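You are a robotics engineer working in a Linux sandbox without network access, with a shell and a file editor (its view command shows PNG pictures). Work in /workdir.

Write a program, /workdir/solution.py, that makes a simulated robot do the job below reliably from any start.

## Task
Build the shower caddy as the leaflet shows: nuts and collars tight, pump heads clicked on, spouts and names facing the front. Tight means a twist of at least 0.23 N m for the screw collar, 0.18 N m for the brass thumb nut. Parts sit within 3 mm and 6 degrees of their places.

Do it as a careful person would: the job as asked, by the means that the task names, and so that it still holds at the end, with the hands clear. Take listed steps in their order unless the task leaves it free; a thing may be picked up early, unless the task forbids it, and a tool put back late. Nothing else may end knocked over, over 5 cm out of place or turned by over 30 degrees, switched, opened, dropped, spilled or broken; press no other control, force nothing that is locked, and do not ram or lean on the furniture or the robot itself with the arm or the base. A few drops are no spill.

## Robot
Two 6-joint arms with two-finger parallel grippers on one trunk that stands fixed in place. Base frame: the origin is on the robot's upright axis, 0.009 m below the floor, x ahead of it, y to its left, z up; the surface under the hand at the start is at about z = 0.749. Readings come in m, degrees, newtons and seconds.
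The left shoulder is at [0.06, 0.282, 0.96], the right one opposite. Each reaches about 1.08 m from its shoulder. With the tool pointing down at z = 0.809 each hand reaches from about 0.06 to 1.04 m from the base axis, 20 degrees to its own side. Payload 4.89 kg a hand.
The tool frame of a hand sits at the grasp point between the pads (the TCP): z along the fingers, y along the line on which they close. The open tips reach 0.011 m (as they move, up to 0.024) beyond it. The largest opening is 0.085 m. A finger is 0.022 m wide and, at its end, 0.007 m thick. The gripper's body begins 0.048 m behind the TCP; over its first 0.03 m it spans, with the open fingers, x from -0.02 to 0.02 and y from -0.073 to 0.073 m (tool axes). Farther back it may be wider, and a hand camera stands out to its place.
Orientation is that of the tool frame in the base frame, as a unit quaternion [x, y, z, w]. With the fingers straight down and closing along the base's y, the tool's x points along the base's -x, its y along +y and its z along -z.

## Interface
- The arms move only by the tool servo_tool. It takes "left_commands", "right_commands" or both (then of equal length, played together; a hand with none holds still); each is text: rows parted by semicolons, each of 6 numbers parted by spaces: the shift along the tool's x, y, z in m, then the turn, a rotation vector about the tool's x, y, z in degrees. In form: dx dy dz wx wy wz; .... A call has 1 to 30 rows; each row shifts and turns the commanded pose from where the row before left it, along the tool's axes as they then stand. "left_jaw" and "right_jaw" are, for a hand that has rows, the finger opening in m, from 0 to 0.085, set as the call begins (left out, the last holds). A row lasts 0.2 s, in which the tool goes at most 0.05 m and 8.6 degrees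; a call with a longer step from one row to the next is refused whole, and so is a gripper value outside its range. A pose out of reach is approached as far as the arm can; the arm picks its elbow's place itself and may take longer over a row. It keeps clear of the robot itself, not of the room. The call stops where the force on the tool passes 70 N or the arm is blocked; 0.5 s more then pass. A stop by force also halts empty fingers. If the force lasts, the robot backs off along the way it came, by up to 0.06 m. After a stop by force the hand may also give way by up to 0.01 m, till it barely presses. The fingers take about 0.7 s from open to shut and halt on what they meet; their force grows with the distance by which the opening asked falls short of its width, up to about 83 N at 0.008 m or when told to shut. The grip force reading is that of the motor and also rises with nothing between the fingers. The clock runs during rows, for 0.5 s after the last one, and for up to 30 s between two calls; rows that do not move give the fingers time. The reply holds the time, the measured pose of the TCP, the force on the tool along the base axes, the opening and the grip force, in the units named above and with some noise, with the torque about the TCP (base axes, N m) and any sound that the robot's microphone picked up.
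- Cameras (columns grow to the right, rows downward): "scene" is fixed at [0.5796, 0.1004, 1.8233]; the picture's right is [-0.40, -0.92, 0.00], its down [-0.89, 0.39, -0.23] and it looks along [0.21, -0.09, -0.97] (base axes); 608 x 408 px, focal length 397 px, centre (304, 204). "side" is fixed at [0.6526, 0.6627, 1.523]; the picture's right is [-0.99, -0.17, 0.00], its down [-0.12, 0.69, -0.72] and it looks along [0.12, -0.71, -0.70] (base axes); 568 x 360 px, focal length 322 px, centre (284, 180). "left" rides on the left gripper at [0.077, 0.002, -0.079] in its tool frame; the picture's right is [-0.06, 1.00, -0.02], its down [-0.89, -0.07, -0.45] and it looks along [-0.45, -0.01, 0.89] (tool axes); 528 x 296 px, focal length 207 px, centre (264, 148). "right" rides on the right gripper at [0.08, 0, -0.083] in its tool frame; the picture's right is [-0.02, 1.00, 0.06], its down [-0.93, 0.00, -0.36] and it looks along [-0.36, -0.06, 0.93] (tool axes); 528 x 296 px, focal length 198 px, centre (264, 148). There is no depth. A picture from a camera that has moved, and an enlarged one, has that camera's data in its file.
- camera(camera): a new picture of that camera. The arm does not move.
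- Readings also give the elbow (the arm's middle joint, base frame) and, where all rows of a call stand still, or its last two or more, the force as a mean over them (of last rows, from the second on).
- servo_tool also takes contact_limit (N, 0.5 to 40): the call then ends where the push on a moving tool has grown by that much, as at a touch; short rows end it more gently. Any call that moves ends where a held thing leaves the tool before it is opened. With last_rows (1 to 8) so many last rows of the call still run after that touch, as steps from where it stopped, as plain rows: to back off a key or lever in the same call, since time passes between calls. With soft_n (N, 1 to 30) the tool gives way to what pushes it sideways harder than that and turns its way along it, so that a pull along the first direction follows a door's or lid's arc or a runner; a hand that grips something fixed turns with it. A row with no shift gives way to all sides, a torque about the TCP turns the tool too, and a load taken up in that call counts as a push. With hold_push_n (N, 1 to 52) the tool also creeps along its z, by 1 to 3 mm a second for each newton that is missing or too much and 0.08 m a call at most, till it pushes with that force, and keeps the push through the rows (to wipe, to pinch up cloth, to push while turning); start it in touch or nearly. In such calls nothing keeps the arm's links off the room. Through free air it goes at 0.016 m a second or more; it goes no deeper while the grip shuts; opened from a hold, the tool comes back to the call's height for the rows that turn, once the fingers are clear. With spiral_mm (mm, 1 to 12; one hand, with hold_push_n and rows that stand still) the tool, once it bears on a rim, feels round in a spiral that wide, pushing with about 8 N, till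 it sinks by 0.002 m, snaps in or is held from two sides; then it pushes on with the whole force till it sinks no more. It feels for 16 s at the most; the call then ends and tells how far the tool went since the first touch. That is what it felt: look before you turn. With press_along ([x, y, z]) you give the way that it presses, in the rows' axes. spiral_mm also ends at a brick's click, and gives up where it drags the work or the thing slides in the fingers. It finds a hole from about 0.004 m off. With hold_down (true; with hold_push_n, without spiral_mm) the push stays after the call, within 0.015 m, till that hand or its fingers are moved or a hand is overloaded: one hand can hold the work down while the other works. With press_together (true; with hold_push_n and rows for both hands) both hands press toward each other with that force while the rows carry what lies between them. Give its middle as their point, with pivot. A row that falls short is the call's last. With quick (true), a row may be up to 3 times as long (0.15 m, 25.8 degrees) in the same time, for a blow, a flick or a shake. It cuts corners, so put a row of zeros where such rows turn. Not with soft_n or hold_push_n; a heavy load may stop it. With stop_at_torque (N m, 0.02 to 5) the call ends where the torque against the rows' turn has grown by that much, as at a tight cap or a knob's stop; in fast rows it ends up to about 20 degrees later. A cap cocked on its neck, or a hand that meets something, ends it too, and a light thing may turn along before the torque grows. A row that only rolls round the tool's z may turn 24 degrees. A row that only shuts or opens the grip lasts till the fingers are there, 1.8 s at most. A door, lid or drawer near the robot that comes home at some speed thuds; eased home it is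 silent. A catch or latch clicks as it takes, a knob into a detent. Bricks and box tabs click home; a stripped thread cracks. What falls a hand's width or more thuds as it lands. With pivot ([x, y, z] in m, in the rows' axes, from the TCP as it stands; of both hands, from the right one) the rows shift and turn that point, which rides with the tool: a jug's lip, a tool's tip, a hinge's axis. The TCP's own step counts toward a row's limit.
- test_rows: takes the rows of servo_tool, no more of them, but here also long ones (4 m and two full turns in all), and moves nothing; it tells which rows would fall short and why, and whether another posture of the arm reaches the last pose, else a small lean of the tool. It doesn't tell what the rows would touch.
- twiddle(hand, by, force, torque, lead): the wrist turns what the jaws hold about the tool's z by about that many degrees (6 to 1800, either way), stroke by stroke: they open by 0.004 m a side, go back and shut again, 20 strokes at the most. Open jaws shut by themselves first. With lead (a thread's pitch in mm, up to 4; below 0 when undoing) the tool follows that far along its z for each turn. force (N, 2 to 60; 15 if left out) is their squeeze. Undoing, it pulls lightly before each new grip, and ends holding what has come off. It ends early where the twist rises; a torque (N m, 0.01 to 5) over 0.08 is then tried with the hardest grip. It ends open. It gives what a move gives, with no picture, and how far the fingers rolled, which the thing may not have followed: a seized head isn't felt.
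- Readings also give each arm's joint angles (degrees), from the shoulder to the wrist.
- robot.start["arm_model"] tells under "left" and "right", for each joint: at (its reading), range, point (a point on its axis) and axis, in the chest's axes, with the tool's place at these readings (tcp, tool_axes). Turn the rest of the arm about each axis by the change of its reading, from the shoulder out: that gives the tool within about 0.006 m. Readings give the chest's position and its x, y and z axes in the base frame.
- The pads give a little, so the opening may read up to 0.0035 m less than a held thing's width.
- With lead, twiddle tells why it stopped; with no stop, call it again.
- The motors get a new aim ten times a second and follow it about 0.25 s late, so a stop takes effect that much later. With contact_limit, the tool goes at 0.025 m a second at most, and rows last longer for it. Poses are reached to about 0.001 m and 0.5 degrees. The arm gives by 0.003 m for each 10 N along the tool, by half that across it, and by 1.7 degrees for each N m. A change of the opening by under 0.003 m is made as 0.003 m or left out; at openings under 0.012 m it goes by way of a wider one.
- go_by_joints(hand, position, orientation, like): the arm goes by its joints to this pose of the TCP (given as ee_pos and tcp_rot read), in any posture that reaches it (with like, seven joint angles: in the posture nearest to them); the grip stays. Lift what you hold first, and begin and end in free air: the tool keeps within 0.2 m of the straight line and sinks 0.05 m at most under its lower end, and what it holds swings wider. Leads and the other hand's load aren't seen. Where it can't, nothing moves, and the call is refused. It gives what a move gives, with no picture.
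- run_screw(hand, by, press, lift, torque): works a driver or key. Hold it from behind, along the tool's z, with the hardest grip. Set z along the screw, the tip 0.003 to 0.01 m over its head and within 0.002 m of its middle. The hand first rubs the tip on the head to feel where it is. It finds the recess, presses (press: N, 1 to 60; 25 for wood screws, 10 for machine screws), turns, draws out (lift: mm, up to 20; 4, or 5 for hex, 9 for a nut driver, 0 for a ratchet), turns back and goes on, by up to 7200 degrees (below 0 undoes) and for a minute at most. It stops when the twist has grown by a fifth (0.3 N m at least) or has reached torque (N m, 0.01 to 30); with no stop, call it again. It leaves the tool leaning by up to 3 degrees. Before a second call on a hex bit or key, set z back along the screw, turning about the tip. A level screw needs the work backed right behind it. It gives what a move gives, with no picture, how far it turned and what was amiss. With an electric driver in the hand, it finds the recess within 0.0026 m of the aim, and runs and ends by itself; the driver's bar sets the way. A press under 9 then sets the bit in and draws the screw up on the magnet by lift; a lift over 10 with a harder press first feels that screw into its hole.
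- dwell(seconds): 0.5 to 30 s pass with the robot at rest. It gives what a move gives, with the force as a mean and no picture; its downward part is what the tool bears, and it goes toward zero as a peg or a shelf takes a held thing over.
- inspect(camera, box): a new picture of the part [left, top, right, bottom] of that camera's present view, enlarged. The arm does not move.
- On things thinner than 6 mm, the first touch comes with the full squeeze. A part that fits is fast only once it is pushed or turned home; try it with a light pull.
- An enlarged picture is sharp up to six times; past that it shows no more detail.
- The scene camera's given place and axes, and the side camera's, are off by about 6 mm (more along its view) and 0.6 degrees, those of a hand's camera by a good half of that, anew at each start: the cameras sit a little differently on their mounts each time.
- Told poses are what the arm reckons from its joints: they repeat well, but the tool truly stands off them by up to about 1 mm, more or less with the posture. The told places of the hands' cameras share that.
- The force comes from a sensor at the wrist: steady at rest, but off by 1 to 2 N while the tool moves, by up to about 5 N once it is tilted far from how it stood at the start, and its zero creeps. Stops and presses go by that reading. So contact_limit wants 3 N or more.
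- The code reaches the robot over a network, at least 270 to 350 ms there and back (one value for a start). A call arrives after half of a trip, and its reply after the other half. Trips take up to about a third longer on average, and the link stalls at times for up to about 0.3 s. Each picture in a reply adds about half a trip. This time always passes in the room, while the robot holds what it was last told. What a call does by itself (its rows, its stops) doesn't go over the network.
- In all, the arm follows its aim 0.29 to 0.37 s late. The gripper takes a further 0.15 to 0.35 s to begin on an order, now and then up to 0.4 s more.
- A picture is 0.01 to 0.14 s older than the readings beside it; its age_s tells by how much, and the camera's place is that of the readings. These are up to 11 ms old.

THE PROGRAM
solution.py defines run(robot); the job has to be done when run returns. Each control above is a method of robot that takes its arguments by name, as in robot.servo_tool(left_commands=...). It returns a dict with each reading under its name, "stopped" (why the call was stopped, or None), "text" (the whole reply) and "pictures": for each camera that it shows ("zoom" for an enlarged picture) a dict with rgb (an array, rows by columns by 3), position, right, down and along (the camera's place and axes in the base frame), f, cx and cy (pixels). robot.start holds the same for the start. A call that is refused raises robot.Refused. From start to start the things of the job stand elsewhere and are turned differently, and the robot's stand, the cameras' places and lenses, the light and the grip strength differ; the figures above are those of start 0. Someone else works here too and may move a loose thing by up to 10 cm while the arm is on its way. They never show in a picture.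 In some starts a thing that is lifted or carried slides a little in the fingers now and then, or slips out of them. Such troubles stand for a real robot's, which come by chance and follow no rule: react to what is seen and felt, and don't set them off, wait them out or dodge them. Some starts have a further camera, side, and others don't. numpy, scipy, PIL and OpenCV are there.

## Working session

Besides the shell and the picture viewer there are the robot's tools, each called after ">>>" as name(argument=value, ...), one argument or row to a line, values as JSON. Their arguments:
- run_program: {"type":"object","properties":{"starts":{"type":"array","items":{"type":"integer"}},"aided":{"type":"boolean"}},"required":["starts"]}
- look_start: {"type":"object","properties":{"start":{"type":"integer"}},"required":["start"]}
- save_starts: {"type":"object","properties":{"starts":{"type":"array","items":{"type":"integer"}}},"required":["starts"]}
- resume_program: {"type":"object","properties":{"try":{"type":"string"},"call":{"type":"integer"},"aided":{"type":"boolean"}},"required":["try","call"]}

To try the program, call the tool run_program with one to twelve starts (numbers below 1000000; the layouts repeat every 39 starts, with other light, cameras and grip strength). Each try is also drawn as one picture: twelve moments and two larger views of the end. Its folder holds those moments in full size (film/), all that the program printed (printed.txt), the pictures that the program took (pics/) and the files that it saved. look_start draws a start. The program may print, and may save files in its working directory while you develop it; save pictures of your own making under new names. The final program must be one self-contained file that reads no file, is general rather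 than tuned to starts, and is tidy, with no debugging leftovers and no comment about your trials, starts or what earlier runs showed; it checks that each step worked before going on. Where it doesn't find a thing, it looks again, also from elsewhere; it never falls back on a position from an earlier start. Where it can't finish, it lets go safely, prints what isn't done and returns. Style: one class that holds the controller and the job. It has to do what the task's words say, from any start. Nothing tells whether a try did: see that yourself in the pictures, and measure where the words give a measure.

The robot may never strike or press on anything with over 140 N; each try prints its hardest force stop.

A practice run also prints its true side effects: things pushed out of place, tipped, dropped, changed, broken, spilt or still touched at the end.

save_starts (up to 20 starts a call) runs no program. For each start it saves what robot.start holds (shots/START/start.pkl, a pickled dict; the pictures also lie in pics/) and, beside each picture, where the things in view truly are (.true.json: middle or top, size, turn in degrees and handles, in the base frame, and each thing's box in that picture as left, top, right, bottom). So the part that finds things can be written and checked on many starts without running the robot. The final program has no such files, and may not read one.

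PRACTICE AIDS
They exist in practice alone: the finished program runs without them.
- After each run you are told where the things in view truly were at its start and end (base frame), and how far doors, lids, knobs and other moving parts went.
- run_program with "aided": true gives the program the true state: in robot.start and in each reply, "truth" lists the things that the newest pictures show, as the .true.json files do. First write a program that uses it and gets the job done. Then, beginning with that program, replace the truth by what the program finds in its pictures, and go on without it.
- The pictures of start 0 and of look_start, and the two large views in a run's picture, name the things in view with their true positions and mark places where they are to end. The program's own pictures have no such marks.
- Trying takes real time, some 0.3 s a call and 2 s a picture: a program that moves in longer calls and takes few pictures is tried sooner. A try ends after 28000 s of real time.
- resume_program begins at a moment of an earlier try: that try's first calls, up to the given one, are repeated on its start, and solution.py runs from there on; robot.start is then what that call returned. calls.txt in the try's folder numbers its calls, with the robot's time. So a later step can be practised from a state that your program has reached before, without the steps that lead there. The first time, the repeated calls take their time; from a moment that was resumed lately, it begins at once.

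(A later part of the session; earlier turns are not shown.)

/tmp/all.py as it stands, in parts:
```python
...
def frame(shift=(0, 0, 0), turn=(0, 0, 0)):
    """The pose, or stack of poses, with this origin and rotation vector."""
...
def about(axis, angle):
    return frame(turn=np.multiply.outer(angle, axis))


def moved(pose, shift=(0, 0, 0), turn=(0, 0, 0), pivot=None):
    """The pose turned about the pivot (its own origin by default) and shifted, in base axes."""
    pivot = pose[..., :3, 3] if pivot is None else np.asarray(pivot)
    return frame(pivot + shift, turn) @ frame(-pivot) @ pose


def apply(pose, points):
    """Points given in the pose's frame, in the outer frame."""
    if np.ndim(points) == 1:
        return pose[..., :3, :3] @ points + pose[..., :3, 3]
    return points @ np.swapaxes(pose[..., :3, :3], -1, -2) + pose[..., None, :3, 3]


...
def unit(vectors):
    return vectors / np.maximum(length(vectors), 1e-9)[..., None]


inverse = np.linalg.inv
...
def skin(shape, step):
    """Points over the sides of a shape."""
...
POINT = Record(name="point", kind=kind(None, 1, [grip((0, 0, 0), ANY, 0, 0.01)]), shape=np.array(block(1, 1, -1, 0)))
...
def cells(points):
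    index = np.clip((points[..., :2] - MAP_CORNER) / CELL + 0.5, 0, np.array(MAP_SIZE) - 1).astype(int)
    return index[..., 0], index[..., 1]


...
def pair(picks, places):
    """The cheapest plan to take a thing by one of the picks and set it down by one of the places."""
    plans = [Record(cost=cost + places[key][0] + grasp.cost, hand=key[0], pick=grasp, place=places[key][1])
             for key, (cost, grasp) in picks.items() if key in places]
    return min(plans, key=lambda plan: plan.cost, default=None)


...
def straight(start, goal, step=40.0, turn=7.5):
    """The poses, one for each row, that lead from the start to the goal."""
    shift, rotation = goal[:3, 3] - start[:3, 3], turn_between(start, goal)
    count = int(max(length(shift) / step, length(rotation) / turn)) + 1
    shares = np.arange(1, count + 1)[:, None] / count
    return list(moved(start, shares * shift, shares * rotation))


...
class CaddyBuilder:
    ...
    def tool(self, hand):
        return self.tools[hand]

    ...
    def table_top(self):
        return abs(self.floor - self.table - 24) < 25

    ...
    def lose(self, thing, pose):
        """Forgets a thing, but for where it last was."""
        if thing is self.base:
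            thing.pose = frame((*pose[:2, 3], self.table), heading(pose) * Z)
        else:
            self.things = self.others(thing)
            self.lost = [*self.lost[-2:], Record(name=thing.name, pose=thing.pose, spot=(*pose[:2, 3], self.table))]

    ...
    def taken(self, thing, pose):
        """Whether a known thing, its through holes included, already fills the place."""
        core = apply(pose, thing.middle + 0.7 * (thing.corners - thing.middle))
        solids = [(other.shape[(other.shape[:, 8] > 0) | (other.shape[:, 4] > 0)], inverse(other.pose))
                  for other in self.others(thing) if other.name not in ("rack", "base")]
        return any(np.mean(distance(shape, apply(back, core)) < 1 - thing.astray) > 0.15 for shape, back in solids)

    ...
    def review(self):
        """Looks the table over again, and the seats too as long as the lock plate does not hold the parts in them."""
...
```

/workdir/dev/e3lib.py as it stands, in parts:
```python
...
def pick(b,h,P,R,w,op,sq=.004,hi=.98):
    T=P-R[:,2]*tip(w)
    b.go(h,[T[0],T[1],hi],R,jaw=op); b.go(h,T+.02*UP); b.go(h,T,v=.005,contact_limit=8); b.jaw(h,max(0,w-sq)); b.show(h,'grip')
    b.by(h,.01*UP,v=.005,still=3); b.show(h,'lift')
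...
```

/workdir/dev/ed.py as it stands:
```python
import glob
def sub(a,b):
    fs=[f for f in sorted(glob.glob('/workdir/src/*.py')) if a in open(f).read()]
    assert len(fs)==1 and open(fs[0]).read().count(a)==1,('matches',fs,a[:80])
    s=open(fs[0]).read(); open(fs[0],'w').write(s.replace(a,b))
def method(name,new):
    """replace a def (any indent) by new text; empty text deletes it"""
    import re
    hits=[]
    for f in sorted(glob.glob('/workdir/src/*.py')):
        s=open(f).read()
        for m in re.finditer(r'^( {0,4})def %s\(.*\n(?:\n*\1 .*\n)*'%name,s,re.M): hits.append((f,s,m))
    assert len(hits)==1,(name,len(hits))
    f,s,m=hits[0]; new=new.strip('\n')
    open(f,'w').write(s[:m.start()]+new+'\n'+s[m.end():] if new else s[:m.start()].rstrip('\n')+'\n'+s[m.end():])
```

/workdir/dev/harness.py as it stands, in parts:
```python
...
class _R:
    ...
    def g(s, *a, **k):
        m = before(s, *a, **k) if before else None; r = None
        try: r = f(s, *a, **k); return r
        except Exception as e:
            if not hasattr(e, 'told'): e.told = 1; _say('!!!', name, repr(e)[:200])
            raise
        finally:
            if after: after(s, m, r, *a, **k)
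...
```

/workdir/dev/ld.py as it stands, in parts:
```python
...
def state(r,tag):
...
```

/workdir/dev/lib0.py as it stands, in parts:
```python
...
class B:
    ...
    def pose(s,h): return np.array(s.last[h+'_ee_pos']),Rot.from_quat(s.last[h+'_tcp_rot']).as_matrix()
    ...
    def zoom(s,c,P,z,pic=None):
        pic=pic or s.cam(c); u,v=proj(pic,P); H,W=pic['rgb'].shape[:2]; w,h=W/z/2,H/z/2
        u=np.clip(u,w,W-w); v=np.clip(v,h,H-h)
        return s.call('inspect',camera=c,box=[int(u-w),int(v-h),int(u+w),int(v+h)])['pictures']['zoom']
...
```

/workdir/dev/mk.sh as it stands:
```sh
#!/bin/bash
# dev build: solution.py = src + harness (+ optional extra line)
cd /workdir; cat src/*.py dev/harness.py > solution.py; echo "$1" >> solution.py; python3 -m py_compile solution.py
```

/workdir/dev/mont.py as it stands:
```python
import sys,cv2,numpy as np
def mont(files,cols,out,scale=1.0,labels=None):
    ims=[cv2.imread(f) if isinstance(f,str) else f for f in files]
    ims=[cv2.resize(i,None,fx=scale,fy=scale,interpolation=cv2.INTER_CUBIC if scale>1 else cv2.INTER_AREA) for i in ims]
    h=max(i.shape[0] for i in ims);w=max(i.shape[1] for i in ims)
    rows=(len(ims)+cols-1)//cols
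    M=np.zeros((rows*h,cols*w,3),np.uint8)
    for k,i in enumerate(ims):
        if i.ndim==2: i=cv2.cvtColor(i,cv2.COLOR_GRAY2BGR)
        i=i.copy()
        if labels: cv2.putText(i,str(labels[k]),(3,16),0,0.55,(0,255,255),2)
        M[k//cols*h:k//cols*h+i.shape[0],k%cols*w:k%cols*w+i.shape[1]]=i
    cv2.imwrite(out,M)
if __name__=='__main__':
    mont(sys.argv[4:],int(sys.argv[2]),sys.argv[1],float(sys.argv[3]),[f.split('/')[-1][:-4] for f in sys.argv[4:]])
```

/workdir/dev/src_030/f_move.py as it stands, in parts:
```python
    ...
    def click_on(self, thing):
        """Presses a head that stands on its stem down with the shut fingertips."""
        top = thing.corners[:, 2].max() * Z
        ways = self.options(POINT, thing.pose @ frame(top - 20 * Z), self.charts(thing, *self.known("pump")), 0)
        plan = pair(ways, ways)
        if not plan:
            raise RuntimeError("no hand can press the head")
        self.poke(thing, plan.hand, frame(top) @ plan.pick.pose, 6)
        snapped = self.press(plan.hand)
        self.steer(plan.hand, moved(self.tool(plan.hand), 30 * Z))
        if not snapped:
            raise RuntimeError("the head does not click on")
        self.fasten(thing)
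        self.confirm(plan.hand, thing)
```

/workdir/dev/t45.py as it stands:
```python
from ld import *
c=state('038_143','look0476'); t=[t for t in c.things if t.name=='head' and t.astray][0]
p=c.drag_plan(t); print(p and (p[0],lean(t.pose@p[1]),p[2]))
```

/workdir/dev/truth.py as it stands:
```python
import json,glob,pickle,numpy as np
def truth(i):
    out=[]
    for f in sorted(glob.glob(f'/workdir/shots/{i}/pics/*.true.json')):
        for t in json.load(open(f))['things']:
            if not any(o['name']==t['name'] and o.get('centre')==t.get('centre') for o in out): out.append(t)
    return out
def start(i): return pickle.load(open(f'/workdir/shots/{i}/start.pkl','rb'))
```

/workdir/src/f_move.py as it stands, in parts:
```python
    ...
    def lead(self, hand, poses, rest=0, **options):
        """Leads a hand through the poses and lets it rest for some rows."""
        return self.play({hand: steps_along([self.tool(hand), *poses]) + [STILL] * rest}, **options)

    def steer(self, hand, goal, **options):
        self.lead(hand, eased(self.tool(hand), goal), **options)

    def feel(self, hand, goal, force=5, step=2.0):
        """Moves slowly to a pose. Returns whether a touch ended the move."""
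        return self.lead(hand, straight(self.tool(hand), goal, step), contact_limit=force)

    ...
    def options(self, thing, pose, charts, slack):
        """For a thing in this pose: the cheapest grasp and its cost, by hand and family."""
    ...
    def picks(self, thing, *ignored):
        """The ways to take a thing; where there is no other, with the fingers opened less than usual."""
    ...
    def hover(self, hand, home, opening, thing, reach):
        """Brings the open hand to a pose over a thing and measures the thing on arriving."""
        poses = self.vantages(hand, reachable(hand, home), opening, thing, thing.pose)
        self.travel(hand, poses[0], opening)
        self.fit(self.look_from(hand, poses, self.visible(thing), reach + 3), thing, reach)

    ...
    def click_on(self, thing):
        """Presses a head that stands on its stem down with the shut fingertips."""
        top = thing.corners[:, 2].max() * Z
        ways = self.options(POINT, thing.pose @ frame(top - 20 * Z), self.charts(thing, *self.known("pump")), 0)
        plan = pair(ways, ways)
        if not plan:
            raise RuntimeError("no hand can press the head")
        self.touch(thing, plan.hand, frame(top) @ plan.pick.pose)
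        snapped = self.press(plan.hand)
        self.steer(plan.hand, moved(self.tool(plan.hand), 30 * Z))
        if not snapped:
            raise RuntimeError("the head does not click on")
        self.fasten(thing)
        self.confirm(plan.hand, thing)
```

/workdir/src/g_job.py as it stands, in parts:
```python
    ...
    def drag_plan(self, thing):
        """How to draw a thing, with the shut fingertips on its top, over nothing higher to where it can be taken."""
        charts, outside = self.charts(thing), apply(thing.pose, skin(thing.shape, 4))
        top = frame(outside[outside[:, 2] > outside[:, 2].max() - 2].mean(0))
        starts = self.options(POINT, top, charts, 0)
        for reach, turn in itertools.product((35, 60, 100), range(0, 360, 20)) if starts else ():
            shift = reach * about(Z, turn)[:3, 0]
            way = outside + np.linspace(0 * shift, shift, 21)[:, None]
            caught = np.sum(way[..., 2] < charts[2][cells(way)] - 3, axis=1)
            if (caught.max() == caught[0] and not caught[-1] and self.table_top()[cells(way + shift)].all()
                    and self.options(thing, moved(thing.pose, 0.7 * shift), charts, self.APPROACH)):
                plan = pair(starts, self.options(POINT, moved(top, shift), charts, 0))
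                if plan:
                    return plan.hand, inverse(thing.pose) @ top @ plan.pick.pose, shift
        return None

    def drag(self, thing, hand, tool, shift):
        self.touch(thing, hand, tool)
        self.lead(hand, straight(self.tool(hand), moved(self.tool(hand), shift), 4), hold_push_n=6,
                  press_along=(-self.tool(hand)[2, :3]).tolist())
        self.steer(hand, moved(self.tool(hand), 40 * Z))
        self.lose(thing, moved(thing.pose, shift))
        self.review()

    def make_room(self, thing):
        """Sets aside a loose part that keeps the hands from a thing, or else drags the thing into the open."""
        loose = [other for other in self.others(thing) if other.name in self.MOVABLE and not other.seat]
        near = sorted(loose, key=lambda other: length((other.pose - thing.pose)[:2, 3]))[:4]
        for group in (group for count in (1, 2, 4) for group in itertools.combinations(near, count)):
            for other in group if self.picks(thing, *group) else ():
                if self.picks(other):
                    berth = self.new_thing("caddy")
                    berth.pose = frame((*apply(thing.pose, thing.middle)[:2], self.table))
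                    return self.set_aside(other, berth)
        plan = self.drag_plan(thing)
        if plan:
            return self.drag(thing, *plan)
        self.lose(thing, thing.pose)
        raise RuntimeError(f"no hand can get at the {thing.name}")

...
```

View /workdir/view/a.png

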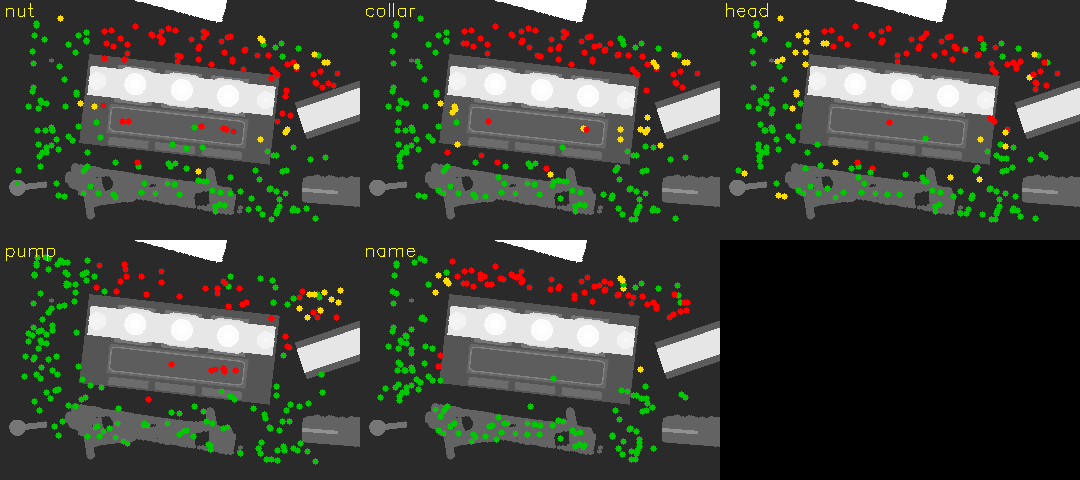

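```bash
cd /workdir/dev; ./mk.sh "
def run(robot):
    c = resumed(robot, '038_143', 'look0476'); c.steps = c.steps[:14]
    c.persist(c.install); c.persist(c.withdraw); print([s.name for s in c.left_to_do()])
"; sed -n 474,478p ../runs/038_start143/calls.txt | cut -c1-150
```

```text
474 1120.5 s inspect
475 1122.6 s servo_tool
476 1123.0 s inspect
477 1137.6 s servo_tool
478 1138.0 s inspect
```

>>> resume_program(
  try="038_start143",
  call=476,
)

```text
start 143: the program ran to its end; ended at 1168 s after 23 calls; force stops 0; side effects: none; picture: runs/039_start143/film.png
truly, at the start (base frame, m): caddy base middle [0.841, -0.042, 0.812], turned -97.0 degrees; green caddy bottle middle [0.774, 0.447, 0.808], turned 105.0 degrees; dip tube pump middle [0.835, -0.256, 0.827], turned 97.0 degrees; green name plate middle [0.718, -0.258, 0.766], turned -94.0 degrees; orange caddy bottle middle [1.021, 0.404, 0.808], turned -143.0 degrees; dip tube pump middle [0.852, -0.309, 0.827], turned 26.0 degrees; orange name plate middle [0.712, -0.341, 0.766], turned 86.0 degrees; pink caddy bottle middle [0.878, 0.157, 0.808], turned 0.0 degrees; dip tube pump middle [0.869, -0.362, 0.827], turned -25.0 degrees; pink name plate middle [0.706, -0.425, 0.766], turned -94.0 degrees; lock plate middle [0.713, -0.002, 0.762], turned -99.0 degrees; white drip tray middle [0.632, -0.103, 0.755], turned -89.0 degrees; screw collar middle [0.617, -0.335, 0.754], turned -68.0 degrees; pump head middle [0.725, 0.186, 0.756], turned 7.0 degrees; screw collar middle [0.875, 0.312, 0.754], turned -58.0 degrees; pump head middle [0.732, 0.264, 0.756], turned -106.0 degrees
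truly, at the end (base frame, m): caddy base middle [0.841, -0.041, 0.812], turned -97.0 degrees; green caddy bottle middle [0.877, 0.025, 0.815], turned 82.0 degrees; dip tube pump middle [0.876, 0.025, 0.843], turned 120.0 degrees; green name plate middle [0.718, -0.258, 0.766], turned -94.0 degrees; orange caddy bottle middle [0.869, -0.045, 0.815], turned 172.0 degrees; dip tube pump middle [0.869, -0.045, 0.843], turned 58.0 degrees; orange name plate middle [0.712, -0.341, 0.766], turned 86.0 degrees; pink caddy bottle middle [0.86, -0.115, 0.815], turned -9.0 degrees; dip tube pump middle [0.86, -0.115, 0.843], turned 6.0 degrees; pink name plate middle [0.706, -0.425, 0.766], turned -94.0 degrees; lock plate middle [0.869, -0.044, 0.856], turned -97.0 degrees; white drip tray middle [0.815, -0.038, 0.762], turned -97.0 degrees; screw collar middle [0.86, -0.115, 0.876], turned 50.0 degrees; pump head middle [0.725, 0.186, 0.756], turned 7.0 degrees; screw collar middle [0.877, 0.025, 0.876], turned 19.0 degrees; pump head middle [0.86, 0.027, 0.913], turned -96.0 degrees
[]
```

```bash
cd /workdir/dev; cut -c1-190 ../runs/039_start143/log.txt | grep -v '   \. ' | head -30
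```

```text
1123.0 #0 == STEP head None [-70.  28. 162.] real 1482 cpu 1
1123.0 #0 HOVER head dark [747.4 259.4 745.9] h-105.6 t0.0 left tilt -15 closing 168.75 168.75 at [ 0.   0.  12.1] cost 8
1130.3 #4 fit head dark 0.85 [747.4 259.  746. ] h-106.0 t0.1 moved [ 0.1 -0.3  0.1] [-0.  -0.  -0.4] [4, 2]
1135.1 #6 feel False [-0.1 -0.2  0.2]
1144.2 #11 grip head 0.73 foot [-0.1  0.   0. ] [ 0.1 -0.2  0.5]
1144.2 #11 fit pump light 0.55 [877.1  25.  772.5] h-96.8 t0.0 moved [-1.8 -0.7  0. ] [-0.  0.  0.] [9]
1148.5 #13 feel False [-0.1 -0.1  0.6]
1148.5 #13 SEEK True [-0.2 -0.2 -0.4] [-0.2  0.2 -0.1]
1157.2 #20 fit head dark 0.71 [877.1  24.8 903.1] h-96.7 t0.1 moved [ 0.1 -0.1 -0.3] [-0.  -0.  -0.3] [18, 20]
```

```bash
cd /workdir/dev; ./mk.sh "
def run(robot):
    c = resumed(robot, '038_143', 'look0476'); c.steps = c.steps[:14]
    c.persist(lambda: c.make_room([t for t in c.things if t.astray][0]) if not c.picks([t for t in c.things if t.astray][0]) else None)
    c.persist(c.install); c.persist(c.withdraw); print([s.name for s in c.left_to_do()])
"; grep -c drag_plan ../solution.py
```

```text
2
```

>>> resume_program(
  try="038_start143",
  call=476,
)

```text
start 143: the program ran to its end; ended at 1254 s after 66 calls; force stops 0; side effects: none; picture: runs/040_start143/film.png
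truly, at the start (base frame, m): caddy base middle [0.841, -0.042, 0.812], turned -97.0 degrees; green caddy bottle middle [0.774, 0.447, 0.808], turned 105.0 degrees; dip tube pump middle [0.835, -0.256, 0.827], turned 97.0 degrees; green name plate middle [0.718, -0.258, 0.766], turned -94.0 degrees; orange caddy bottle middle [1.021, 0.404, 0.808], turned -143.0 degrees; dip tube pump middle [0.852, -0.309, 0.827], turned 26.0 degrees; orange name plate middle [0.712, -0.341, 0.766], turned 86.0 degrees; pink caddy bottle middle [0.878, 0.157, 0.808], turned 0.0 degrees; dip tube pump middle [0.869, -0.362, 0.827], turned -25.0 degrees; pink name plate middle [0.706, -0.425, 0.766], turned -94.0 degrees; lock plate middle [0.713, -0.002, 0.762], turned -99.0 degrees; white drip tray middle [0.632, -0.103, 0.755], turned -89.0 degrees; screw collar middle [0.617, -0.335, 0.754], turned -68.0 degrees; pump head middle [0.725, 0.186, 0.756], turned 7.0 degrees; screw collar middle [0.875, 0.312, 0.754], turned -58.0 degrees; pump head middle [0.732, 0.264, 0.756], turned -106.0 degrees
truly, at the end (base frame, m): caddy base middle [0.841, -0.041, 0.812], turned -97.0 degrees; green caddy bottle middle [0.877, 0.025, 0.815], turned 82.0 degrees; dip tube pump middle [0.877, 0.025, 0.843], turned 120.0 degrees; green name plate middle [0.718, -0.258, 0.766], turned -94.0 degrees; orange caddy bottle middle [0.869, -0.045, 0.815], turned 172.0 degrees; dip tube pump middle [0.869, -0.045, 0.843], turned 58.0 degrees; orange name plate middle [0.712, -0.341, 0.766], turned 86.0 degrees; pink caddy bottle middle [0.86, -0.115, 0.815], turned -9.0 degrees; dip tube pump middle [0.86, -0.115, 0.843], turned 6.0 degrees; pink name plate middle [0.706, -0.425, 0.766],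 turned -94.0 degrees; lock plate middle [0.869, -0.044, 0.856], turned -97.0 degrees; white drip tray middle [0.815, -0.038, 0.762], turned -97.0 degrees; screw collar middle [0.86, -0.115, 0.876], turned 50.0 degrees; pump head middle [0.725, 0.186, 0.756], turned 7.0 degrees; screw collar middle [0.877, 0.025, 0.876], turned 19.0 degrees; pump head middle [0.861, 0.027, 0.913], turned -96.0 degrees
[]
```

```bash
cd /workdir/dev; cut -c1-230 ../runs/040_start143/log.txt | head -14; cut -c1-190 ../runs/040_start143/log.txt | grep -v '   \. ' | tail -n +3 | head -30
```

```text
1128.1 #1   . l 15 left_=0 [779.1  38.6 825.8] F [ 0.1 -1.2 -0.5] T 0.15 0.01 0.07 gap 0.0 44 e83 s-22
1130.7 #3   . l 5 [842.4 115.4 825.8] F [-0.6 -1.8 -0.5] T 0.23 -0.08 0.12 gap 0.0 43 e77 s-29
1130.7 #4 fit head dark 0.82 [856.7 110.4 755.6] h-14.5 t81.2 moved [-0.5 -0.3  0.2] [-0.7  0.3 -0.3] [4, 2]
1133.3 #5   . l 3 [842.6 115.2 801. ] F [ 0.4 -1.6 -0.6] T 0.18 0.05 0.07 gap 0.0 43 e77 s-29
1135.4 #6   . l 6 conta=4 [842.7 115.3 795.8] F [ 0.9 -1.3  1.1] T 0.15 0.15 0.04 gap 0.0 43 e77 s-30 stopped in row 6 (left hand): the force on the tool changed by as much as was asked
1135.4 #6 feel True [0.2 0.  6.3]
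1138.3 #7   . l 9 hold_=6 [869.2 137.  780.4] F [ 0.3 -1.1 -0.5] T 0.14 0.06 0.04 gap 0.0 43 e73 s-32
1140.0 #8   . l 3 [869.2 137.5 820.1] F [ 0.5 -0.6 -1.3] T 0.05 0.04 0.0 gap 0.0 43 e72 s-32
1144.8 #9   . l 19 left_=0.085 right=0.085 [ 659.8  171.  1079.4] F [-0.2 -1.5 -0.6] T 0.23 -0.01 -0.04 gap 85.0 0 e68 s10
1152.9 #18   . l 12 left_=0.085 right=0.085 [ 780.6  480.  1049. ] F [-0.9 -1.6  0.1] T 0.25 -0.12 -0.04 gap 85.0 0 e60 s-64
1160.7 #27   . l 11 left_=0.085 right=0.085 [ 520.3  519.2 1100. ] F [-0.8 -2.4  0.2] T 0.37 -0.1 -0.01 gap 85.0 0 e101 s-43
1167.8 #36   . l 7 left_=0.085 right=0.085 [ 419.9  600.  1101. ] F [-0.3 -2.4 -0.3] T 0.37 -0.03 0.0 gap 85.0 0 e109 s-46
1167.8 #40 FOLLOW [-0.3 -0.1  0. ] [0. 0. 0.]
1199.0 #41   . l 26 left_=0.085 [805.6 157.3 836.5] F [ 0.1 -1.9  0.5] T 0.27 0.07 0.17 gap 85.0 0 e92 s10
1167.8 #40 FOLLOW [-0.3 -0.1  0. ] [0. 0. 0.]
1201.4 #44 EXAM head [856.8 110.7 755.8] h-13.4 t82.7 -> head 0.84 [856.6 110.6 756.1] h-14.9 t81.4 [44, 42]
1201.4 #44 LOOK s=1.0070 z=746.4 missing []
1201.4 #44 == STEP head None [-70.  28. 162.] real 109 cpu 33
1201.4 #44 HOVER head dark [747.4 259.4 745.9] h-105.6 t0.0 left tilt -15 closing 168.75 168.75 at [ 0.   0.  12.1] cost 8
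1217.3 #48 fit head dark 0.85 [747.  259.1 746.7] h-105.8 t0.1 moved [-0.4 -0.3  0.7] [-0.  -0.  -0.2] [48, 46]
1222.1 #50 feel False [ 0.3 -0.2  0.2]
1231.3 #55 grip head 0.74 foot [0.2 0.  0. ] [ 0.2 -0.3  0.6]
1231.3 #55 fit pump light 0.58 [877.2  25.  772.5] h-96.9 t0.0 moved [-1.4 -0.6  0. ] [-0.  -0.  -0.1] [53]
1235.1 #57 feel False [-0.1  0.3  1.1]
1235.1 #57 SEEK True [-0.1  0.3  0.1] [-0.1  0.2 -0. ]
1243.1 #63 fit head dark 0.72 [876.8  24.8 903.5] h-96.8 t0.0 moved [-0.3 -0.1  0.1] [-0.  -0.  -0.3] [61, 63]
```

```bash
cd /workdir/dev; ./mk.sh "
def run(robot):
    c = resumed(robot, '038_143', 'look0476'); t = [t for t in c.things if t.astray][0]
    hand, tool, shift = c.drag_plan(t); c.touch(t, hand, tool); k = dict(hold_push_n=6, press_along=(-c.tool(hand)[2, :3]).tolist())
    c.close_up(hand, c.visible(t), 25)
    c.lead(hand, [], rest=5, **k); c.close_up(hand, c.visible(t), 25)
    for i in range(4):
        c.lead(hand, straight(c.tool(hand), moved(c.tool(hand), shift / 4), 3), **k); c.close_up(hand, c.visible(t), 25)
    c.steer(hand, moved(c.tool(hand), 40 * Z))
"
```

```text
(no output)
```

>>> resume_program(
  try="038_start143",
  call=476,
)

```text
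start 143: the program crashed; ended at 1136 s after 7 calls; force stops 0; side effects: caddy head is still touched; picture: runs/041_start143/film.png
truly, at the start (base frame, m): caddy base middle [0.841, -0.042, 0.812], turned -97.0 degrees; green caddy bottle middle [0.774, 0.447, 0.808], turned 105.0 degrees; dip tube pump middle [0.835, -0.256, 0.827], turned 97.0 degrees; green name plate middle [0.718, -0.258, 0.766], turned -94.0 degrees; orange caddy bottle middle [1.021, 0.404, 0.808], turned -143.0 degrees; dip tube pump middle [0.852, -0.309, 0.827], turned 26.0 degrees; orange name plate middle [0.712, -0.341, 0.766], turned 86.0 degrees; pink caddy bottle middle [0.878, 0.157, 0.808], turned 0.0 degrees; dip tube pump middle [0.869, -0.362, 0.827], turned -25.0 degrees; pink name plate middle [0.706, -0.425, 0.766], turned -94.0 degrees; lock plate middle [0.713, -0.002, 0.762], turned -99.0 degrees; white drip tray middle [0.632, -0.103, 0.755], turned -89.0 degrees; screw collar middle [0.617, -0.335, 0.754], turned -68.0 degrees; pump head middle [0.725, 0.186, 0.756], turned 7.0 degrees; screw collar middle [0.875, 0.312, 0.754], turned -58.0 degrees; pump head middle [0.732, 0.264, 0.756], turned -106.0 degrees
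truly, at the end (base frame, m): caddy base middle [0.841, -0.041, 0.812], turned -97.0 degrees; green caddy bottle middle [0.877, 0.025, 0.815], turned 81.0 degrees; dip tube pump middle [0.877, 0.025, 0.843], turned 119.0 degrees; green name plate middle [0.718, -0.258, 0.766], turned -94.0 degrees; orange caddy bottle middle [0.869, -0.045, 0.815], turned 172.0 degrees; dip tube pump middle [0.869, -0.045, 0.843], turned 58.0 degrees; orange name plate middle [0.712, -0.341, 0.766], turned 86.0 degrees; pink caddy bottle middle [0.86, -0.115, 0.815], turned -9.0 degrees; dip tube pump middle [0.86, -0.115, 0.843], turned 6.0 degrees; pink name plate middle [0.706, -0.425, 0.766], turned -94.0 degrees; lock plate middle [0.869, -0.044, 0.856], turned -97.0 degrees; white drip tray middle [0.815, -0.038, 0.762], turned -97.0 degrees; screw collar middle [0.86, -0.115, 0.876], turned 50.0 degrees; pump head middle [0.725, 0.186, 0.756], turned 7.0 degrees; screw collar middle [0.877, 0.025, 0.876], turned 18.0 degrees; pump head middle [0.732, 0.264, 0.756], turned -106.0 degrees
Traceback (most recent call last):
ValueError: not enough values to unpack (expected 2, got 1)

During handling of the above exception, another exception occurred:

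Traceback (most recent call last):
  File "solution.py", line 2247, in run
    c.lead(hand, [], rest=5, **k); c.close_up(hand, c.visible(t), 25)
    ~~~~~~^^^^^^^^^^^^^^^^^^^^^^^
  File "solution.py", line 1382, in lead
    return self.play({hand: steps_along([self.tool(hand), *poses]) + [STILL] * rest}, **options)
                            ~~~~~~~~~~~^^^^^^^^^^^^^^^^^^^^^^^^^^^
  File "solution.py", line 745, in steps_along
    return list(inverse(np.array(poses[:-1])) @ np.array(poses[1:]))
                ~~~~~~~^^^^^^^^^^^^^^^^^^^^^^
numpy.linalg.LinAlgError: 1-dimensional array given. Array must be at least two-dimensional
```

```bash
cd /workdir; sed -i 's/c.lead(hand, \[\], rest=5/c.lead(hand, [c.tool(hand)], rest=4/' solution.py
```

```text
(no output)
```

>>> resume_program(
  try="038_start143",
  call=476,
)

```text
start 143: the program ran to its end; ended at 1149 s after 18 calls; force stops 0; side effects: none; picture: runs/042_start143/film.png
truly, at the start (base frame, m): caddy base middle [0.841, -0.042, 0.812], turned -97.0 degrees; green caddy bottle middle [0.774, 0.447, 0.808], turned 105.0 degrees; dip tube pump middle [0.835, -0.256, 0.827], turned 97.0 degrees; green name plate middle [0.718, -0.258, 0.766], turned -94.0 degrees; orange caddy bottle middle [1.021, 0.404, 0.808], turned -143.0 degrees; dip tube pump middle [0.852, -0.309, 0.827], turned 26.0 degrees; orange name plate middle [0.712, -0.341, 0.766], turned 86.0 degrees; pink caddy bottle middle [0.878, 0.157, 0.808], turned 0.0 degrees; dip tube pump middle [0.869, -0.362, 0.827], turned -25.0 degrees; pink name plate middle [0.706, -0.425, 0.766], turned -94.0 degrees; lock plate middle [0.713, -0.002, 0.762], turned -99.0 degrees; white drip tray middle [0.632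, -0.103, 0.755], turned -89.0 degrees; screw collar middle [0.617, -0.335, 0.754], turned -68.0 degrees; pump head middle [0.725, 0.186, 0.756], turned 7.0 degrees; screw collar middle [0.875, 0.312, 0.754], turned -58.0 degrees; pump head middle [0.732, 0.264, 0.756], turned -106.0 degrees
truly, at the end (base frame, m): caddy base middle [0.841, -0.041, 0.812], turned -97.0 degrees; green caddy bottle middle [0.877, 0.025, 0.815], turned 81.0 degrees; dip tube pump middle [0.877, 0.025, 0.843], turned 119.0 degrees; green name plate middle [0.718, -0.258, 0.766], turned -94.0 degrees; orange caddy bottle middle [0.869, -0.045, 0.815], turned 172.0 degrees; dip tube pump middle [0.869, -0.045, 0.843], turned 58.0 degrees; orange name plate middle [0.712, -0.341, 0.766], turned 86.0 degrees; pink caddy bottle middle [0.86, -0.115, 0.815], turned -9.0 degrees; dip tube pump middle [0.86, -0.115, 0.843], turned 6.0 degrees; pink name plate middle [0.706, -0.425, 0.766], turned -94.0 degrees; lock plate middle [0.869, -0.044, 0.856], turned -97.0 degrees; white drip tray middle [0.815, -0.038, 0.762], turned -97.0 degrees; screw collar middle [0.86, -0.115, 0.876], turned 50.0 degrees; pump head middle [0.725, 0.186, 0.756], turned 7.0 degrees; screw collar middle [0.877, 0.025, 0.876], turned 18.0 degrees; pump head middle [0.732, 0.264, 0.756], turned -106.0 degrees
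```

```bash
cd /workdir/dev; cut -c1-200 ../runs/042_start143/log.txt | tail -9; python3 - <<'E'
import cv2,glob,numpy as np
fs=sorted(glob.glob('/workdir/runs/042_start143/pics/*zoom.png'))[-6:]; a=[cv2.imread(f) for f in fs]
cv2.imwrite('/workdir/view/a.png',np.vstack([np.hstack(a[:3]),np.hstack(a[3:])]))
E
```

```text
1132.8 #5   . l 3 [842.8 114.7 800.9] F [ 0.4 -1.9 -0.1] T 0.25 0.1 0.1 gap 0.0 43 e77 s-29
1134.9 #6   . l 6 conta=4 [843.  114.9 795.7] F [ 0.4 -1.3  0.6] T 0.17 0.06 0.06 gap 0.0 43 e77 s-29 stopped in row 6 (left hand): the force on the tool changed by as much as was asked
1134.9 #6 feel True [ 0.8 -0.1  6.1]
1137.5 #8   . l 5 hold_=6 [842.9 115.  795.6] F [-1.2 -0.8  6. ] T 0.18 0.14 0.05 gap 0.0 44 e77 s-29
1139.8 #10   . l 3 hold_=6 [848.6 119.8 798.2] F [-4.7 -1.3  9.7] T 0.21 0.06 0.13 gap 0.0 43 e76 s-29
1142.1 #12   . l 3 hold_=6 [856.3 127.  798.8] F [-1.2  1.   7. ] T 0.21 0.06 0.08 gap 0.0 43 e75 s-30
1144.3 #14   . l 3 hold_=6 [862.8 131.3 795.1] F [-0.2 -0.9 -0.8] T 0.11 -0.02 0.06 gap 0.0 44 e74 s-30
1146.6 #16   . l 3 hold_=6 [869.6 137.9 786.7] F [-0.8 -1.2 -0.5] T 0.15 -0.1 0.1 gap 0.0 43 e73 s-31
1148.9 #18   . l 3 [869.9 137.8 826.2] F [-0.1 -2.5 -0.6] T 0.31 -0.01 0.1 gap 0.0 43 e72 s-31
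```

View /workdir/view/a.png

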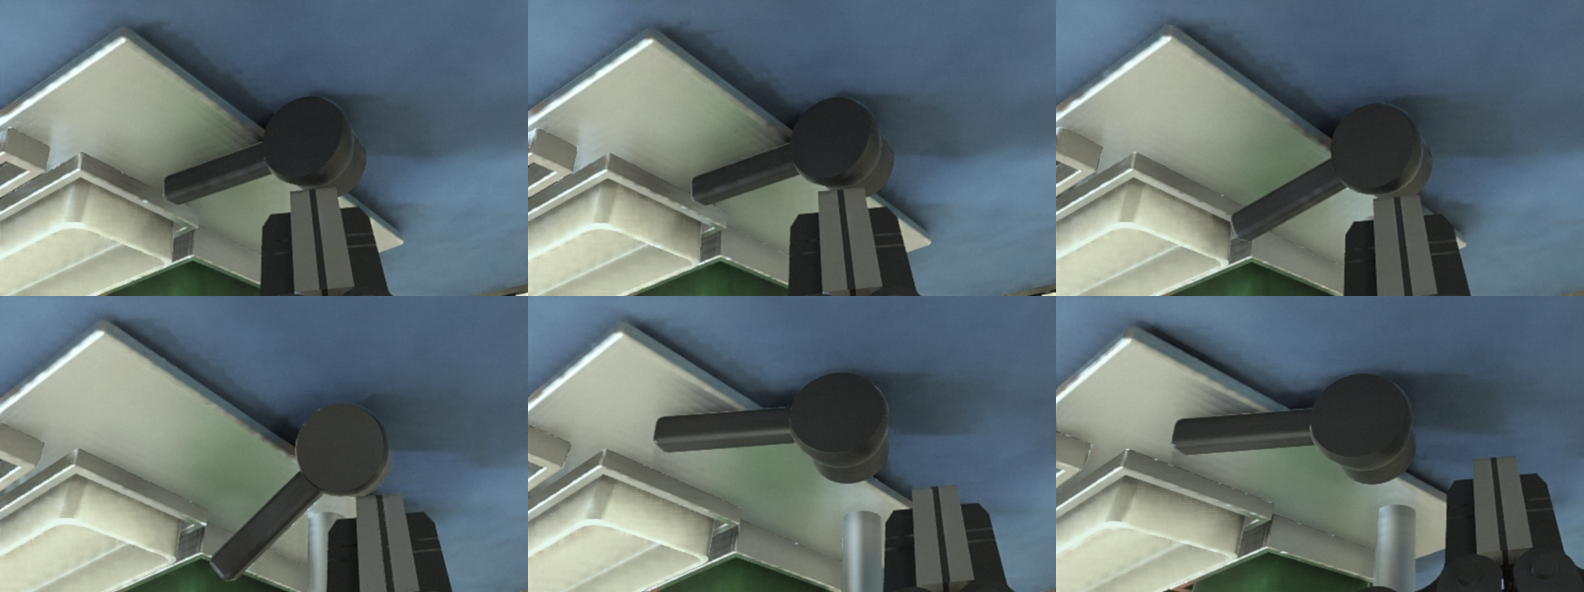

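```bash
cd /workdir/dev; cat > p39.py <<'E'
from ed import *
sub('''        for reach, turn in itertools.product((35, 60, 100), range(0, 360, 20)) if starts else ():
            shift = reach * about(Z, turn)[:3, 0]
''','''        rolls = abs(thing.pose[2, 2]) < 0.9 and thing.name in ("nut", "pump", "collar", "head")
        along, turns = (thing.pose[:3, 2], (0, 180, 10, 190, -10, 170)) if rolls else (X, range(0, 360, 20))
        for reach, turn in itertools.product((35, 60, 100), turns) if starts else ():
            shift = apply(about(Z, turn), reach * unit(along * (1, 1, 0)))
''')
sub('''        """How to draw a thing, with the shut fingertips on its top, over nothing higher to where it can be taken."""
''','''        """How to draw a thing, with the shut fingertips on its top, over nothing higher to where it can be taken.

        A round thing that lies on its side is drawn along its axis, since it would only roll across it.
        """
''')
sub('''        self.lead(hand, straight(self.tool(hand), moved(self.tool(hand), shift), 4), hold_push_n=6,
                  press_along=(-self.tool(hand)[2, :3]).tolist())
''','''        start = self.tool(hand)
        self.lead(hand, [start] * 4 + straight(start, moved(start, shift), 3), hold_push_n=6,
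                  press_along=(-start[2, :3]).tolist())
''')
E
python3 p39.py; python3 t45.py;  ./mk.sh "
def run(robot):
    c = resumed(robot, '038_143', 'look0476'); c.steps = c.steps[:14]
    c.persist(lambda: c.make_room([t for t in c.things if t.astray][0]) if not c.picks([t for t in c.things if t.astray][0]) else None)
    c.persist(c.install); c.persist(c.withdraw); print([s.name for s in c.left_to_do()])
"
```

```text
('left', np.float64(20.000000000000046), array([-33.72,   9.38,   0.  ]))
```

>>> resume_program(
  try="038_start143",
  call=476,
)

```text
start 143: the program ran to its end; ended at 1248 s after 66 calls; force stops 0; side effects: none; picture: runs/043_start143/film.png
truly, at the start (base frame, m): caddy base middle [0.841, -0.042, 0.812], turned -97.0 degrees; green caddy bottle middle [0.774, 0.447, 0.808], turned 105.0 degrees; dip tube pump middle [0.835, -0.256, 0.827], turned 97.0 degrees; green name plate middle [0.718, -0.258, 0.766], turned -94.0 degrees; orange caddy bottle middle [1.021, 0.404, 0.808], turned -143.0 degrees; dip tube pump middle [0.852, -0.309, 0.827], turned 26.0 degrees; orange name plate middle [0.712, -0.341, 0.766], turned 86.0 degrees; pink caddy bottle middle [0.878, 0.157, 0.808], turned 0.0 degrees; dip tube pump middle [0.869, -0.362, 0.827], turned -25.0 degrees; pink name plate middle [0.706, -0.425, 0.766], turned -94.0 degrees; lock plate middle [0.713, -0.002, 0.762], turned -99.0 degrees; white drip tray middle [0.632, -0.103, 0.755], turned -89.0 degrees; screw collar middle [0.617, -0.335, 0.754], turned -68.0 degrees; pump head middle [0.725, 0.186, 0.756], turned 7.0 degrees; screw collar middle [0.875, 0.312, 0.754], turned -58.0 degrees; pump head middle [0.732, 0.264, 0.756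], turned -106.0 degrees
truly, at the end (base frame, m): caddy base middle [0.841, -0.041, 0.812], turned -97.0 degrees; green caddy bottle middle [0.877, 0.025, 0.815], turned 83.0 degrees; dip tube pump middle [0.877, 0.025, 0.843], turned 121.0 degrees; green name plate middle [0.718, -0.258, 0.766], turned -94.0 degrees; orange caddy bottle middle [0.869, -0.045, 0.815], turned 172.0 degrees; dip tube pump middle [0.869, -0.045, 0.843], turned 58.0 degrees; orange name plate middle [0.712, -0.341, 0.766], turned 86.0 degrees; pink caddy bottle middle [0.86, -0.115, 0.815], turned -9.0 degrees; dip tube pump middle [0.86, -0.115, 0.843], turned 6.0 degrees; pink name plate middle [0.706, -0.425, 0.766], turned -94.0 degrees; lock plate middle [0.869, -0.044, 0.856], turned -97.0 degrees; white drip tray middle [0.815, -0.038, 0.762], turned -97.0 degrees; screw collar middle [0.86, -0.115, 0.876], turned 50.0 degrees; pump head middle [0.725, 0.186, 0.756], turned 7.0 degrees; screw collar middle [0.877, 0.025, 0.876], turned 19.0 degrees; pump head middle [0.861, 0.027, 0.913], turned -96.0 degrees
[]
```

```bash
cd /workdir/dev; cut -c1-170 ../runs/043_start143/log.txt | sed -n 4,8p; cut -c1-170 ../runs/043_start143/log.txt | grep -E 'EXAM|HOVER'; ls ../runs/043_start143/ov | grep look; cat > t46.py <<'E'
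from ld import *
c=state('043_143','0044'); c.floor=state('038_143','look0476').floor
c=state('043_143','first'); print([(t.name,t.pose[:3,3]) for t in c.things if t.astray]); t=[t for t in c.things if t.astray][0]; p=c.picks(t); print(len(p),{(k[0],round(g.width),int(g.tilt)) for k,(_,g) in p.items()})
E
python3 t46.py
```

```text
1133.2 #5   . l 3 [844.6 114.4 801.5] F [ 0.  -1.5 -0.8] T 0.2 -0.01 0.06 gap 0.0 43 e74 s-19
1135.2 #6   . l 7 conta=4 [844.7 114.4 795.7] F [ 0.4 -1.7  1.5] T 0.24 0.08 0.07 gap 0.0 44 e74 s-19 stopped in row 6 (left hand): the force on the tool changed by as mu
1135.2 #6 feel True [0.2 0.  6.3]
1139.5 #7   . l 16 hold_=6 [810.4 124.3 782.8] F [ 0.8 -1.9 -0.4] T 0.27 0.11 0.07 gap 0.0 43 e82 s-19
1141.1 #8   . l 3 [810.1 124.2 822.5] F [ 0.  -1.3 -0.9] T 0.17 -0.01 0.05 gap 0.0 43 e81 s-19
1197.0 #44 EXAM head [857.6 110.1 755.5] h-12.3 t81.9 -> head 0.84 [857.2 110.5 756.2] h-14.0 t81.4 [44, 42]
1197.0 #44 HOVER head dark [747.4 259.4 745.9] h-105.6 t0.0 left tilt -15 closing 168.75 168.75 at [ 0.   0.  12.1] cost 8
[('head', array([857.15, 110.53, 756.19]))]
0 set()
```

```bash
cd /workdir/dev; ./mk.sh "
def run(robot):
    c = resumed(robot, '038_143', 'look0476'); t = [t for t in c.things if t.astray][0]
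    hand, tool, shift = c.drag_plan(t); c.touch(t, hand, tool); k = dict(hold_push_n=6, press_along=(-c.tool(hand)[2, :3]).tolist())
    c.lead(hand, [c.tool(hand)], rest=4, **k); c.close_up(hand, c.visible(t), 25)
    for i in range(5):
        c.lead(hand, straight(c.tool(hand), moved(c.tool(hand), shift / 8), 2), **k); c.close_up(hand, c.visible(t), 25)
    c.steer(hand, moved(c.tool(hand), 40 * Z))
"
```

```text
(no output)
```

>>> resume_program(
  try="038_start143",
  call=476,
)

```text
start 143: the program ran to its end; ended at 1151 s after 19 calls; force stops 0; side effects: none; picture: runs/044_start143/film.png
truly, at the start (base frame, m): caddy base middle [0.841, -0.042, 0.812], turned -97.0 degrees; green caddy bottle middle [0.774, 0.447, 0.808], turned 105.0 degrees; dip tube pump middle [0.835, -0.256, 0.827], turned 97.0 degrees; green name plate middle [0.718, -0.258, 0.766], turned -94.0 degrees; orange caddy bottle middle [1.021, 0.404, 0.808], turned -143.0 degrees; dip tube pump middle [0.852, -0.309, 0.827], turned 26.0 degrees; orange name plate middle [0.712, -0.341, 0.766], turned 86.0 degrees; pink caddy bottle middle [0.878, 0.157, 0.808], turned 0.0 degrees; dip tube pump middle [0.869, -0.362, 0.827], turned -25.0 degrees; pink name plate middle [0.706, -0.425, 0.766], turned -94.0 degrees; lock plate middle [0.713, -0.002, 0.762], turned -99.0 degrees; white drip tray middle [0.632, -0.103, 0.755], turned -89.0 degrees; screw collar middle [0.617, -0.335, 0.754], turned -68.0 degrees; pump head middle [0.725, 0.186, 0.756], turned 7.0 degrees; screw collar middle [0.875, 0.312, 0.754], turned -58.0 degrees; pump head middle [0.732, 0.264, 0.756], turned -106.0 degrees
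truly, at the end (base frame, m): caddy base middle [0.841, -0.041, 0.812], turned -97.0 degrees; green caddy bottle middle [0.877, 0.025, 0.815], turned 81.0 degrees; dip tube pump middle [0.877, 0.025, 0.843], turned 119.0 degrees; green name plate middle [0.718, -0.258, 0.766], turned -94.0 degrees; orange caddy bottle middle [0.869, -0.045, 0.815], turned 172.0 degrees; dip tube pump middle [0.869, -0.045, 0.843], turned 58.0 degrees; orange name plate middle [0.712, -0.341, 0.766], turned 86.0 degrees; pink caddy bottle middle [0.86, -0.115, 0.815], turned -9.0 degrees; dip tube pump middle [0.86, -0.115, 0.843], turned 6.0 degrees; pink name plate middle [0.706, -0.425, 0.766], turned -94.0 degrees; lock plate middle [0.869, -0.044, 0.856], turned -97.0 degrees; white drip tray middle [0.815, -0.038, 0.762], turned -97.0 degrees; screw collar middle [0.86, -0.115, 0.876], turned 50.0 degrees; pump head middle [0.725, 0.186, 0.756], turned 7.0 degrees; screw collar middle [0.877, 0.025, 0.876], turned 18.0 degrees; pump head middle [0.732, 0.264, 0.756], turned -106.0 degrees
```

```bash
cd /workdir/dev; cut -c1-120 ../runs/044_start143/log.txt | tail -8; python3 - <<'E'
import cv2,glob,numpy as np
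fs=sorted(glob.glob('/workdir/runs/044_start143/pics/*zoom.png'))[-6:]; a=[cv2.imread(f) for f in fs]
cv2.imwrite('/workdir/view/a.png',cv2.resize(np.vstack([np.hstack(a[:3]),np.hstack(a[3:])]),None,fx=.8,fy=.8))
E
```

```text
1134.6 #6 feel True [-0.2 -0.4  6.3]
1136.7 #7   . l 5 hold_=6 [844.3 114.3 795.5] F [-2.  -1.1  6.4] T 0.19 -0.03 0.09 gap 0.0 44 e74 s-19
1138.9 #9   . l 3 hold_=6 [840.5 115.2 795.7] F [ 0.3 -1.2  6. ] T 0.17 0.06 0.04 gap 0.0 44 e75 s-19
1141.3 #11   . l 3 hold_=6 [835.7 116.8 795.2] F [-0.1 -1.5  4.5] T 0.27 0.16 0.05 gap 0.0 44 e76 s-19
1143.5 #13   . l 3 hold_=6 [831.5 117.9 794. ] F [-0.9 -0.3  4.9] T 0.22 0.1 0.05 gap 0.0 44 e77 s-19
1145.8 #15   . l 3 hold_=6 [827.9 118.8 793.3] F [ 1.2 -1.2  2.8] T 0.23 -0.07 0.08 gap 0.0 43 e78 s-19
1148.1 #17   . l 3 hold_=6 [823.4 119.4 791.4] F [ 1.1 -0.9  3.8] T 0.15 0.11 0.02 gap 0.0 44 e79 s-19
1150.4 #19   . l 3 [823.  119.8 829.3] F [ 0.3 -1.3 -0.9] T 0.18 0.03 0.04 gap 0.0 43 e78 s-19
```

View /workdir/view/a.png

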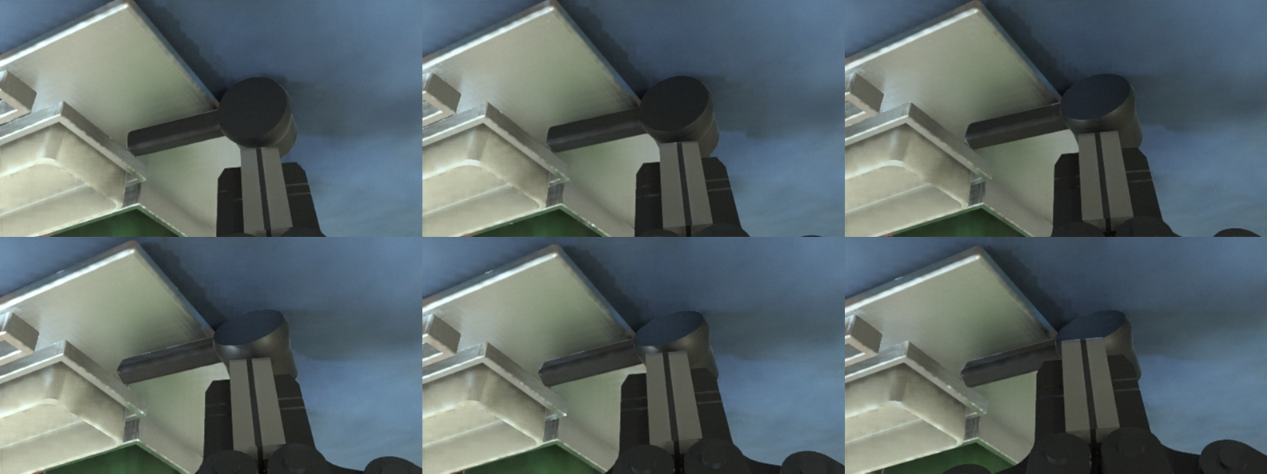

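```bash
cd /workdir/dev; cat > p40.py <<'E'
from ed import *
method('drag_plan','''
    def push_plan(self, thing):
        """How the shut fingertips can push a thing, over nothing higher, to where it can be taken."""
        charts, with_thing, outside = self.charts(thing), self.charts(), apply(thing.pose, skin(thing.shape, 4))
        aim = outside.mean(0) - 0.15 * np.ptp(outside[:, 2]) * Z
        for reach, along in itertools.product((35, 60, 100), about(Z, np.arange(180, 540, 20))[:, :3, 0]):
            shift, back = reach * along, frame(aim + np.min((outside - aim) @ along) * along)
            way = outside + np.linspace(0 * shift, shift, 21)[:, None]
            caught = np.sum(way[..., 2] < charts[2][cells(way)] - 3, axis=1)
            if (caught.max() == caught[0] and not caught[-1] and self.table_top()[cells(way + shift)].all()
                    and self.options(thing, moved(thing.pose, 0.7 * shift), charts, self.APPROACH)):
                start = moved(back, -16 * along)
                halfway, end = (self.options(POINT, moved(back, share * shift), charts, 0) for share in (0.4, 1))
                plan = pair(self.options(POINT, start, with_thing, 0), {key: end[key] for key in end.keys() & halfway})
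                if plan:
                    return plan.hand, inverse(thing.pose) @ start @ plan.pick.pose, shift + 16 * along
        return None
''')
method('drag','''
    def push(self, thing, hand, tool, shift):
        self.touch(thing, hand, tool, 0)
        self.feel(hand, moved(self.tool(hand), shift), 7, 4)
        self.steer(hand, moved(self.tool(hand), 40 * Z - 5 * unit(shift)))
        self.lose(thing, moved(thing.pose, shift))
        self.review()
''')
sub('or else drags the thing','or else pushes the thing')
sub('self.drag_plan(thing)','self.push_plan(thing)')
sub('self.drag(thing','self.push(thing')
method('touch','''
    def touch(self, thing, hand, tool, depth):
        """Feels down with the shut fingertips, as far as a depth under a tool pose given in the thing's frame."""
        self.hover(hand, moved(thing.pose @ tool, np.clip(thing.radius, 36 - depth, 135) * Z), 0, thing, 5)
        self.steer(hand, moved(thing.pose @ tool, (24 - 3 * depth) * Z))
        self.feel(hand, moved(thing.pose @ tool, -depth * Z), 4)
''')
sub('frame(top) @ plan.pick.pose)','frame(top) @ plan.pick.pose, 6)')
E
python3 p40.py; sed -i 's/drag_plan/push_plan/g' mc.py t45.py; python3 t45.py; python3 mc.py 038_143 look0476 nut,collar,head,pump,name 200
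```

```text
None
nut no pick 0.41 {0: '0.31', 1: '0.38', 2: '0.56', 3: '0.38'} no drag either 0.39 cpu max 4.7
collar no pick 0.40 {0: '0.35', 1: '0.34', 2: '0.49'} no drag either 0.40 cpu max 5.0
head no pick 0.41 {0: '0.33', 1: '0.51', 2: '0.40', 3: '0.42', 4: '0.44'} no drag either 0.35 cpu max 3.6
pump no pick 0.24 {0: '0.24'} no drag either 0.24 cpu max 4.1
name no pick 0.34 {0: '0.34', 1: '0.34'} no drag either 0.34 cpu max 3.9
```

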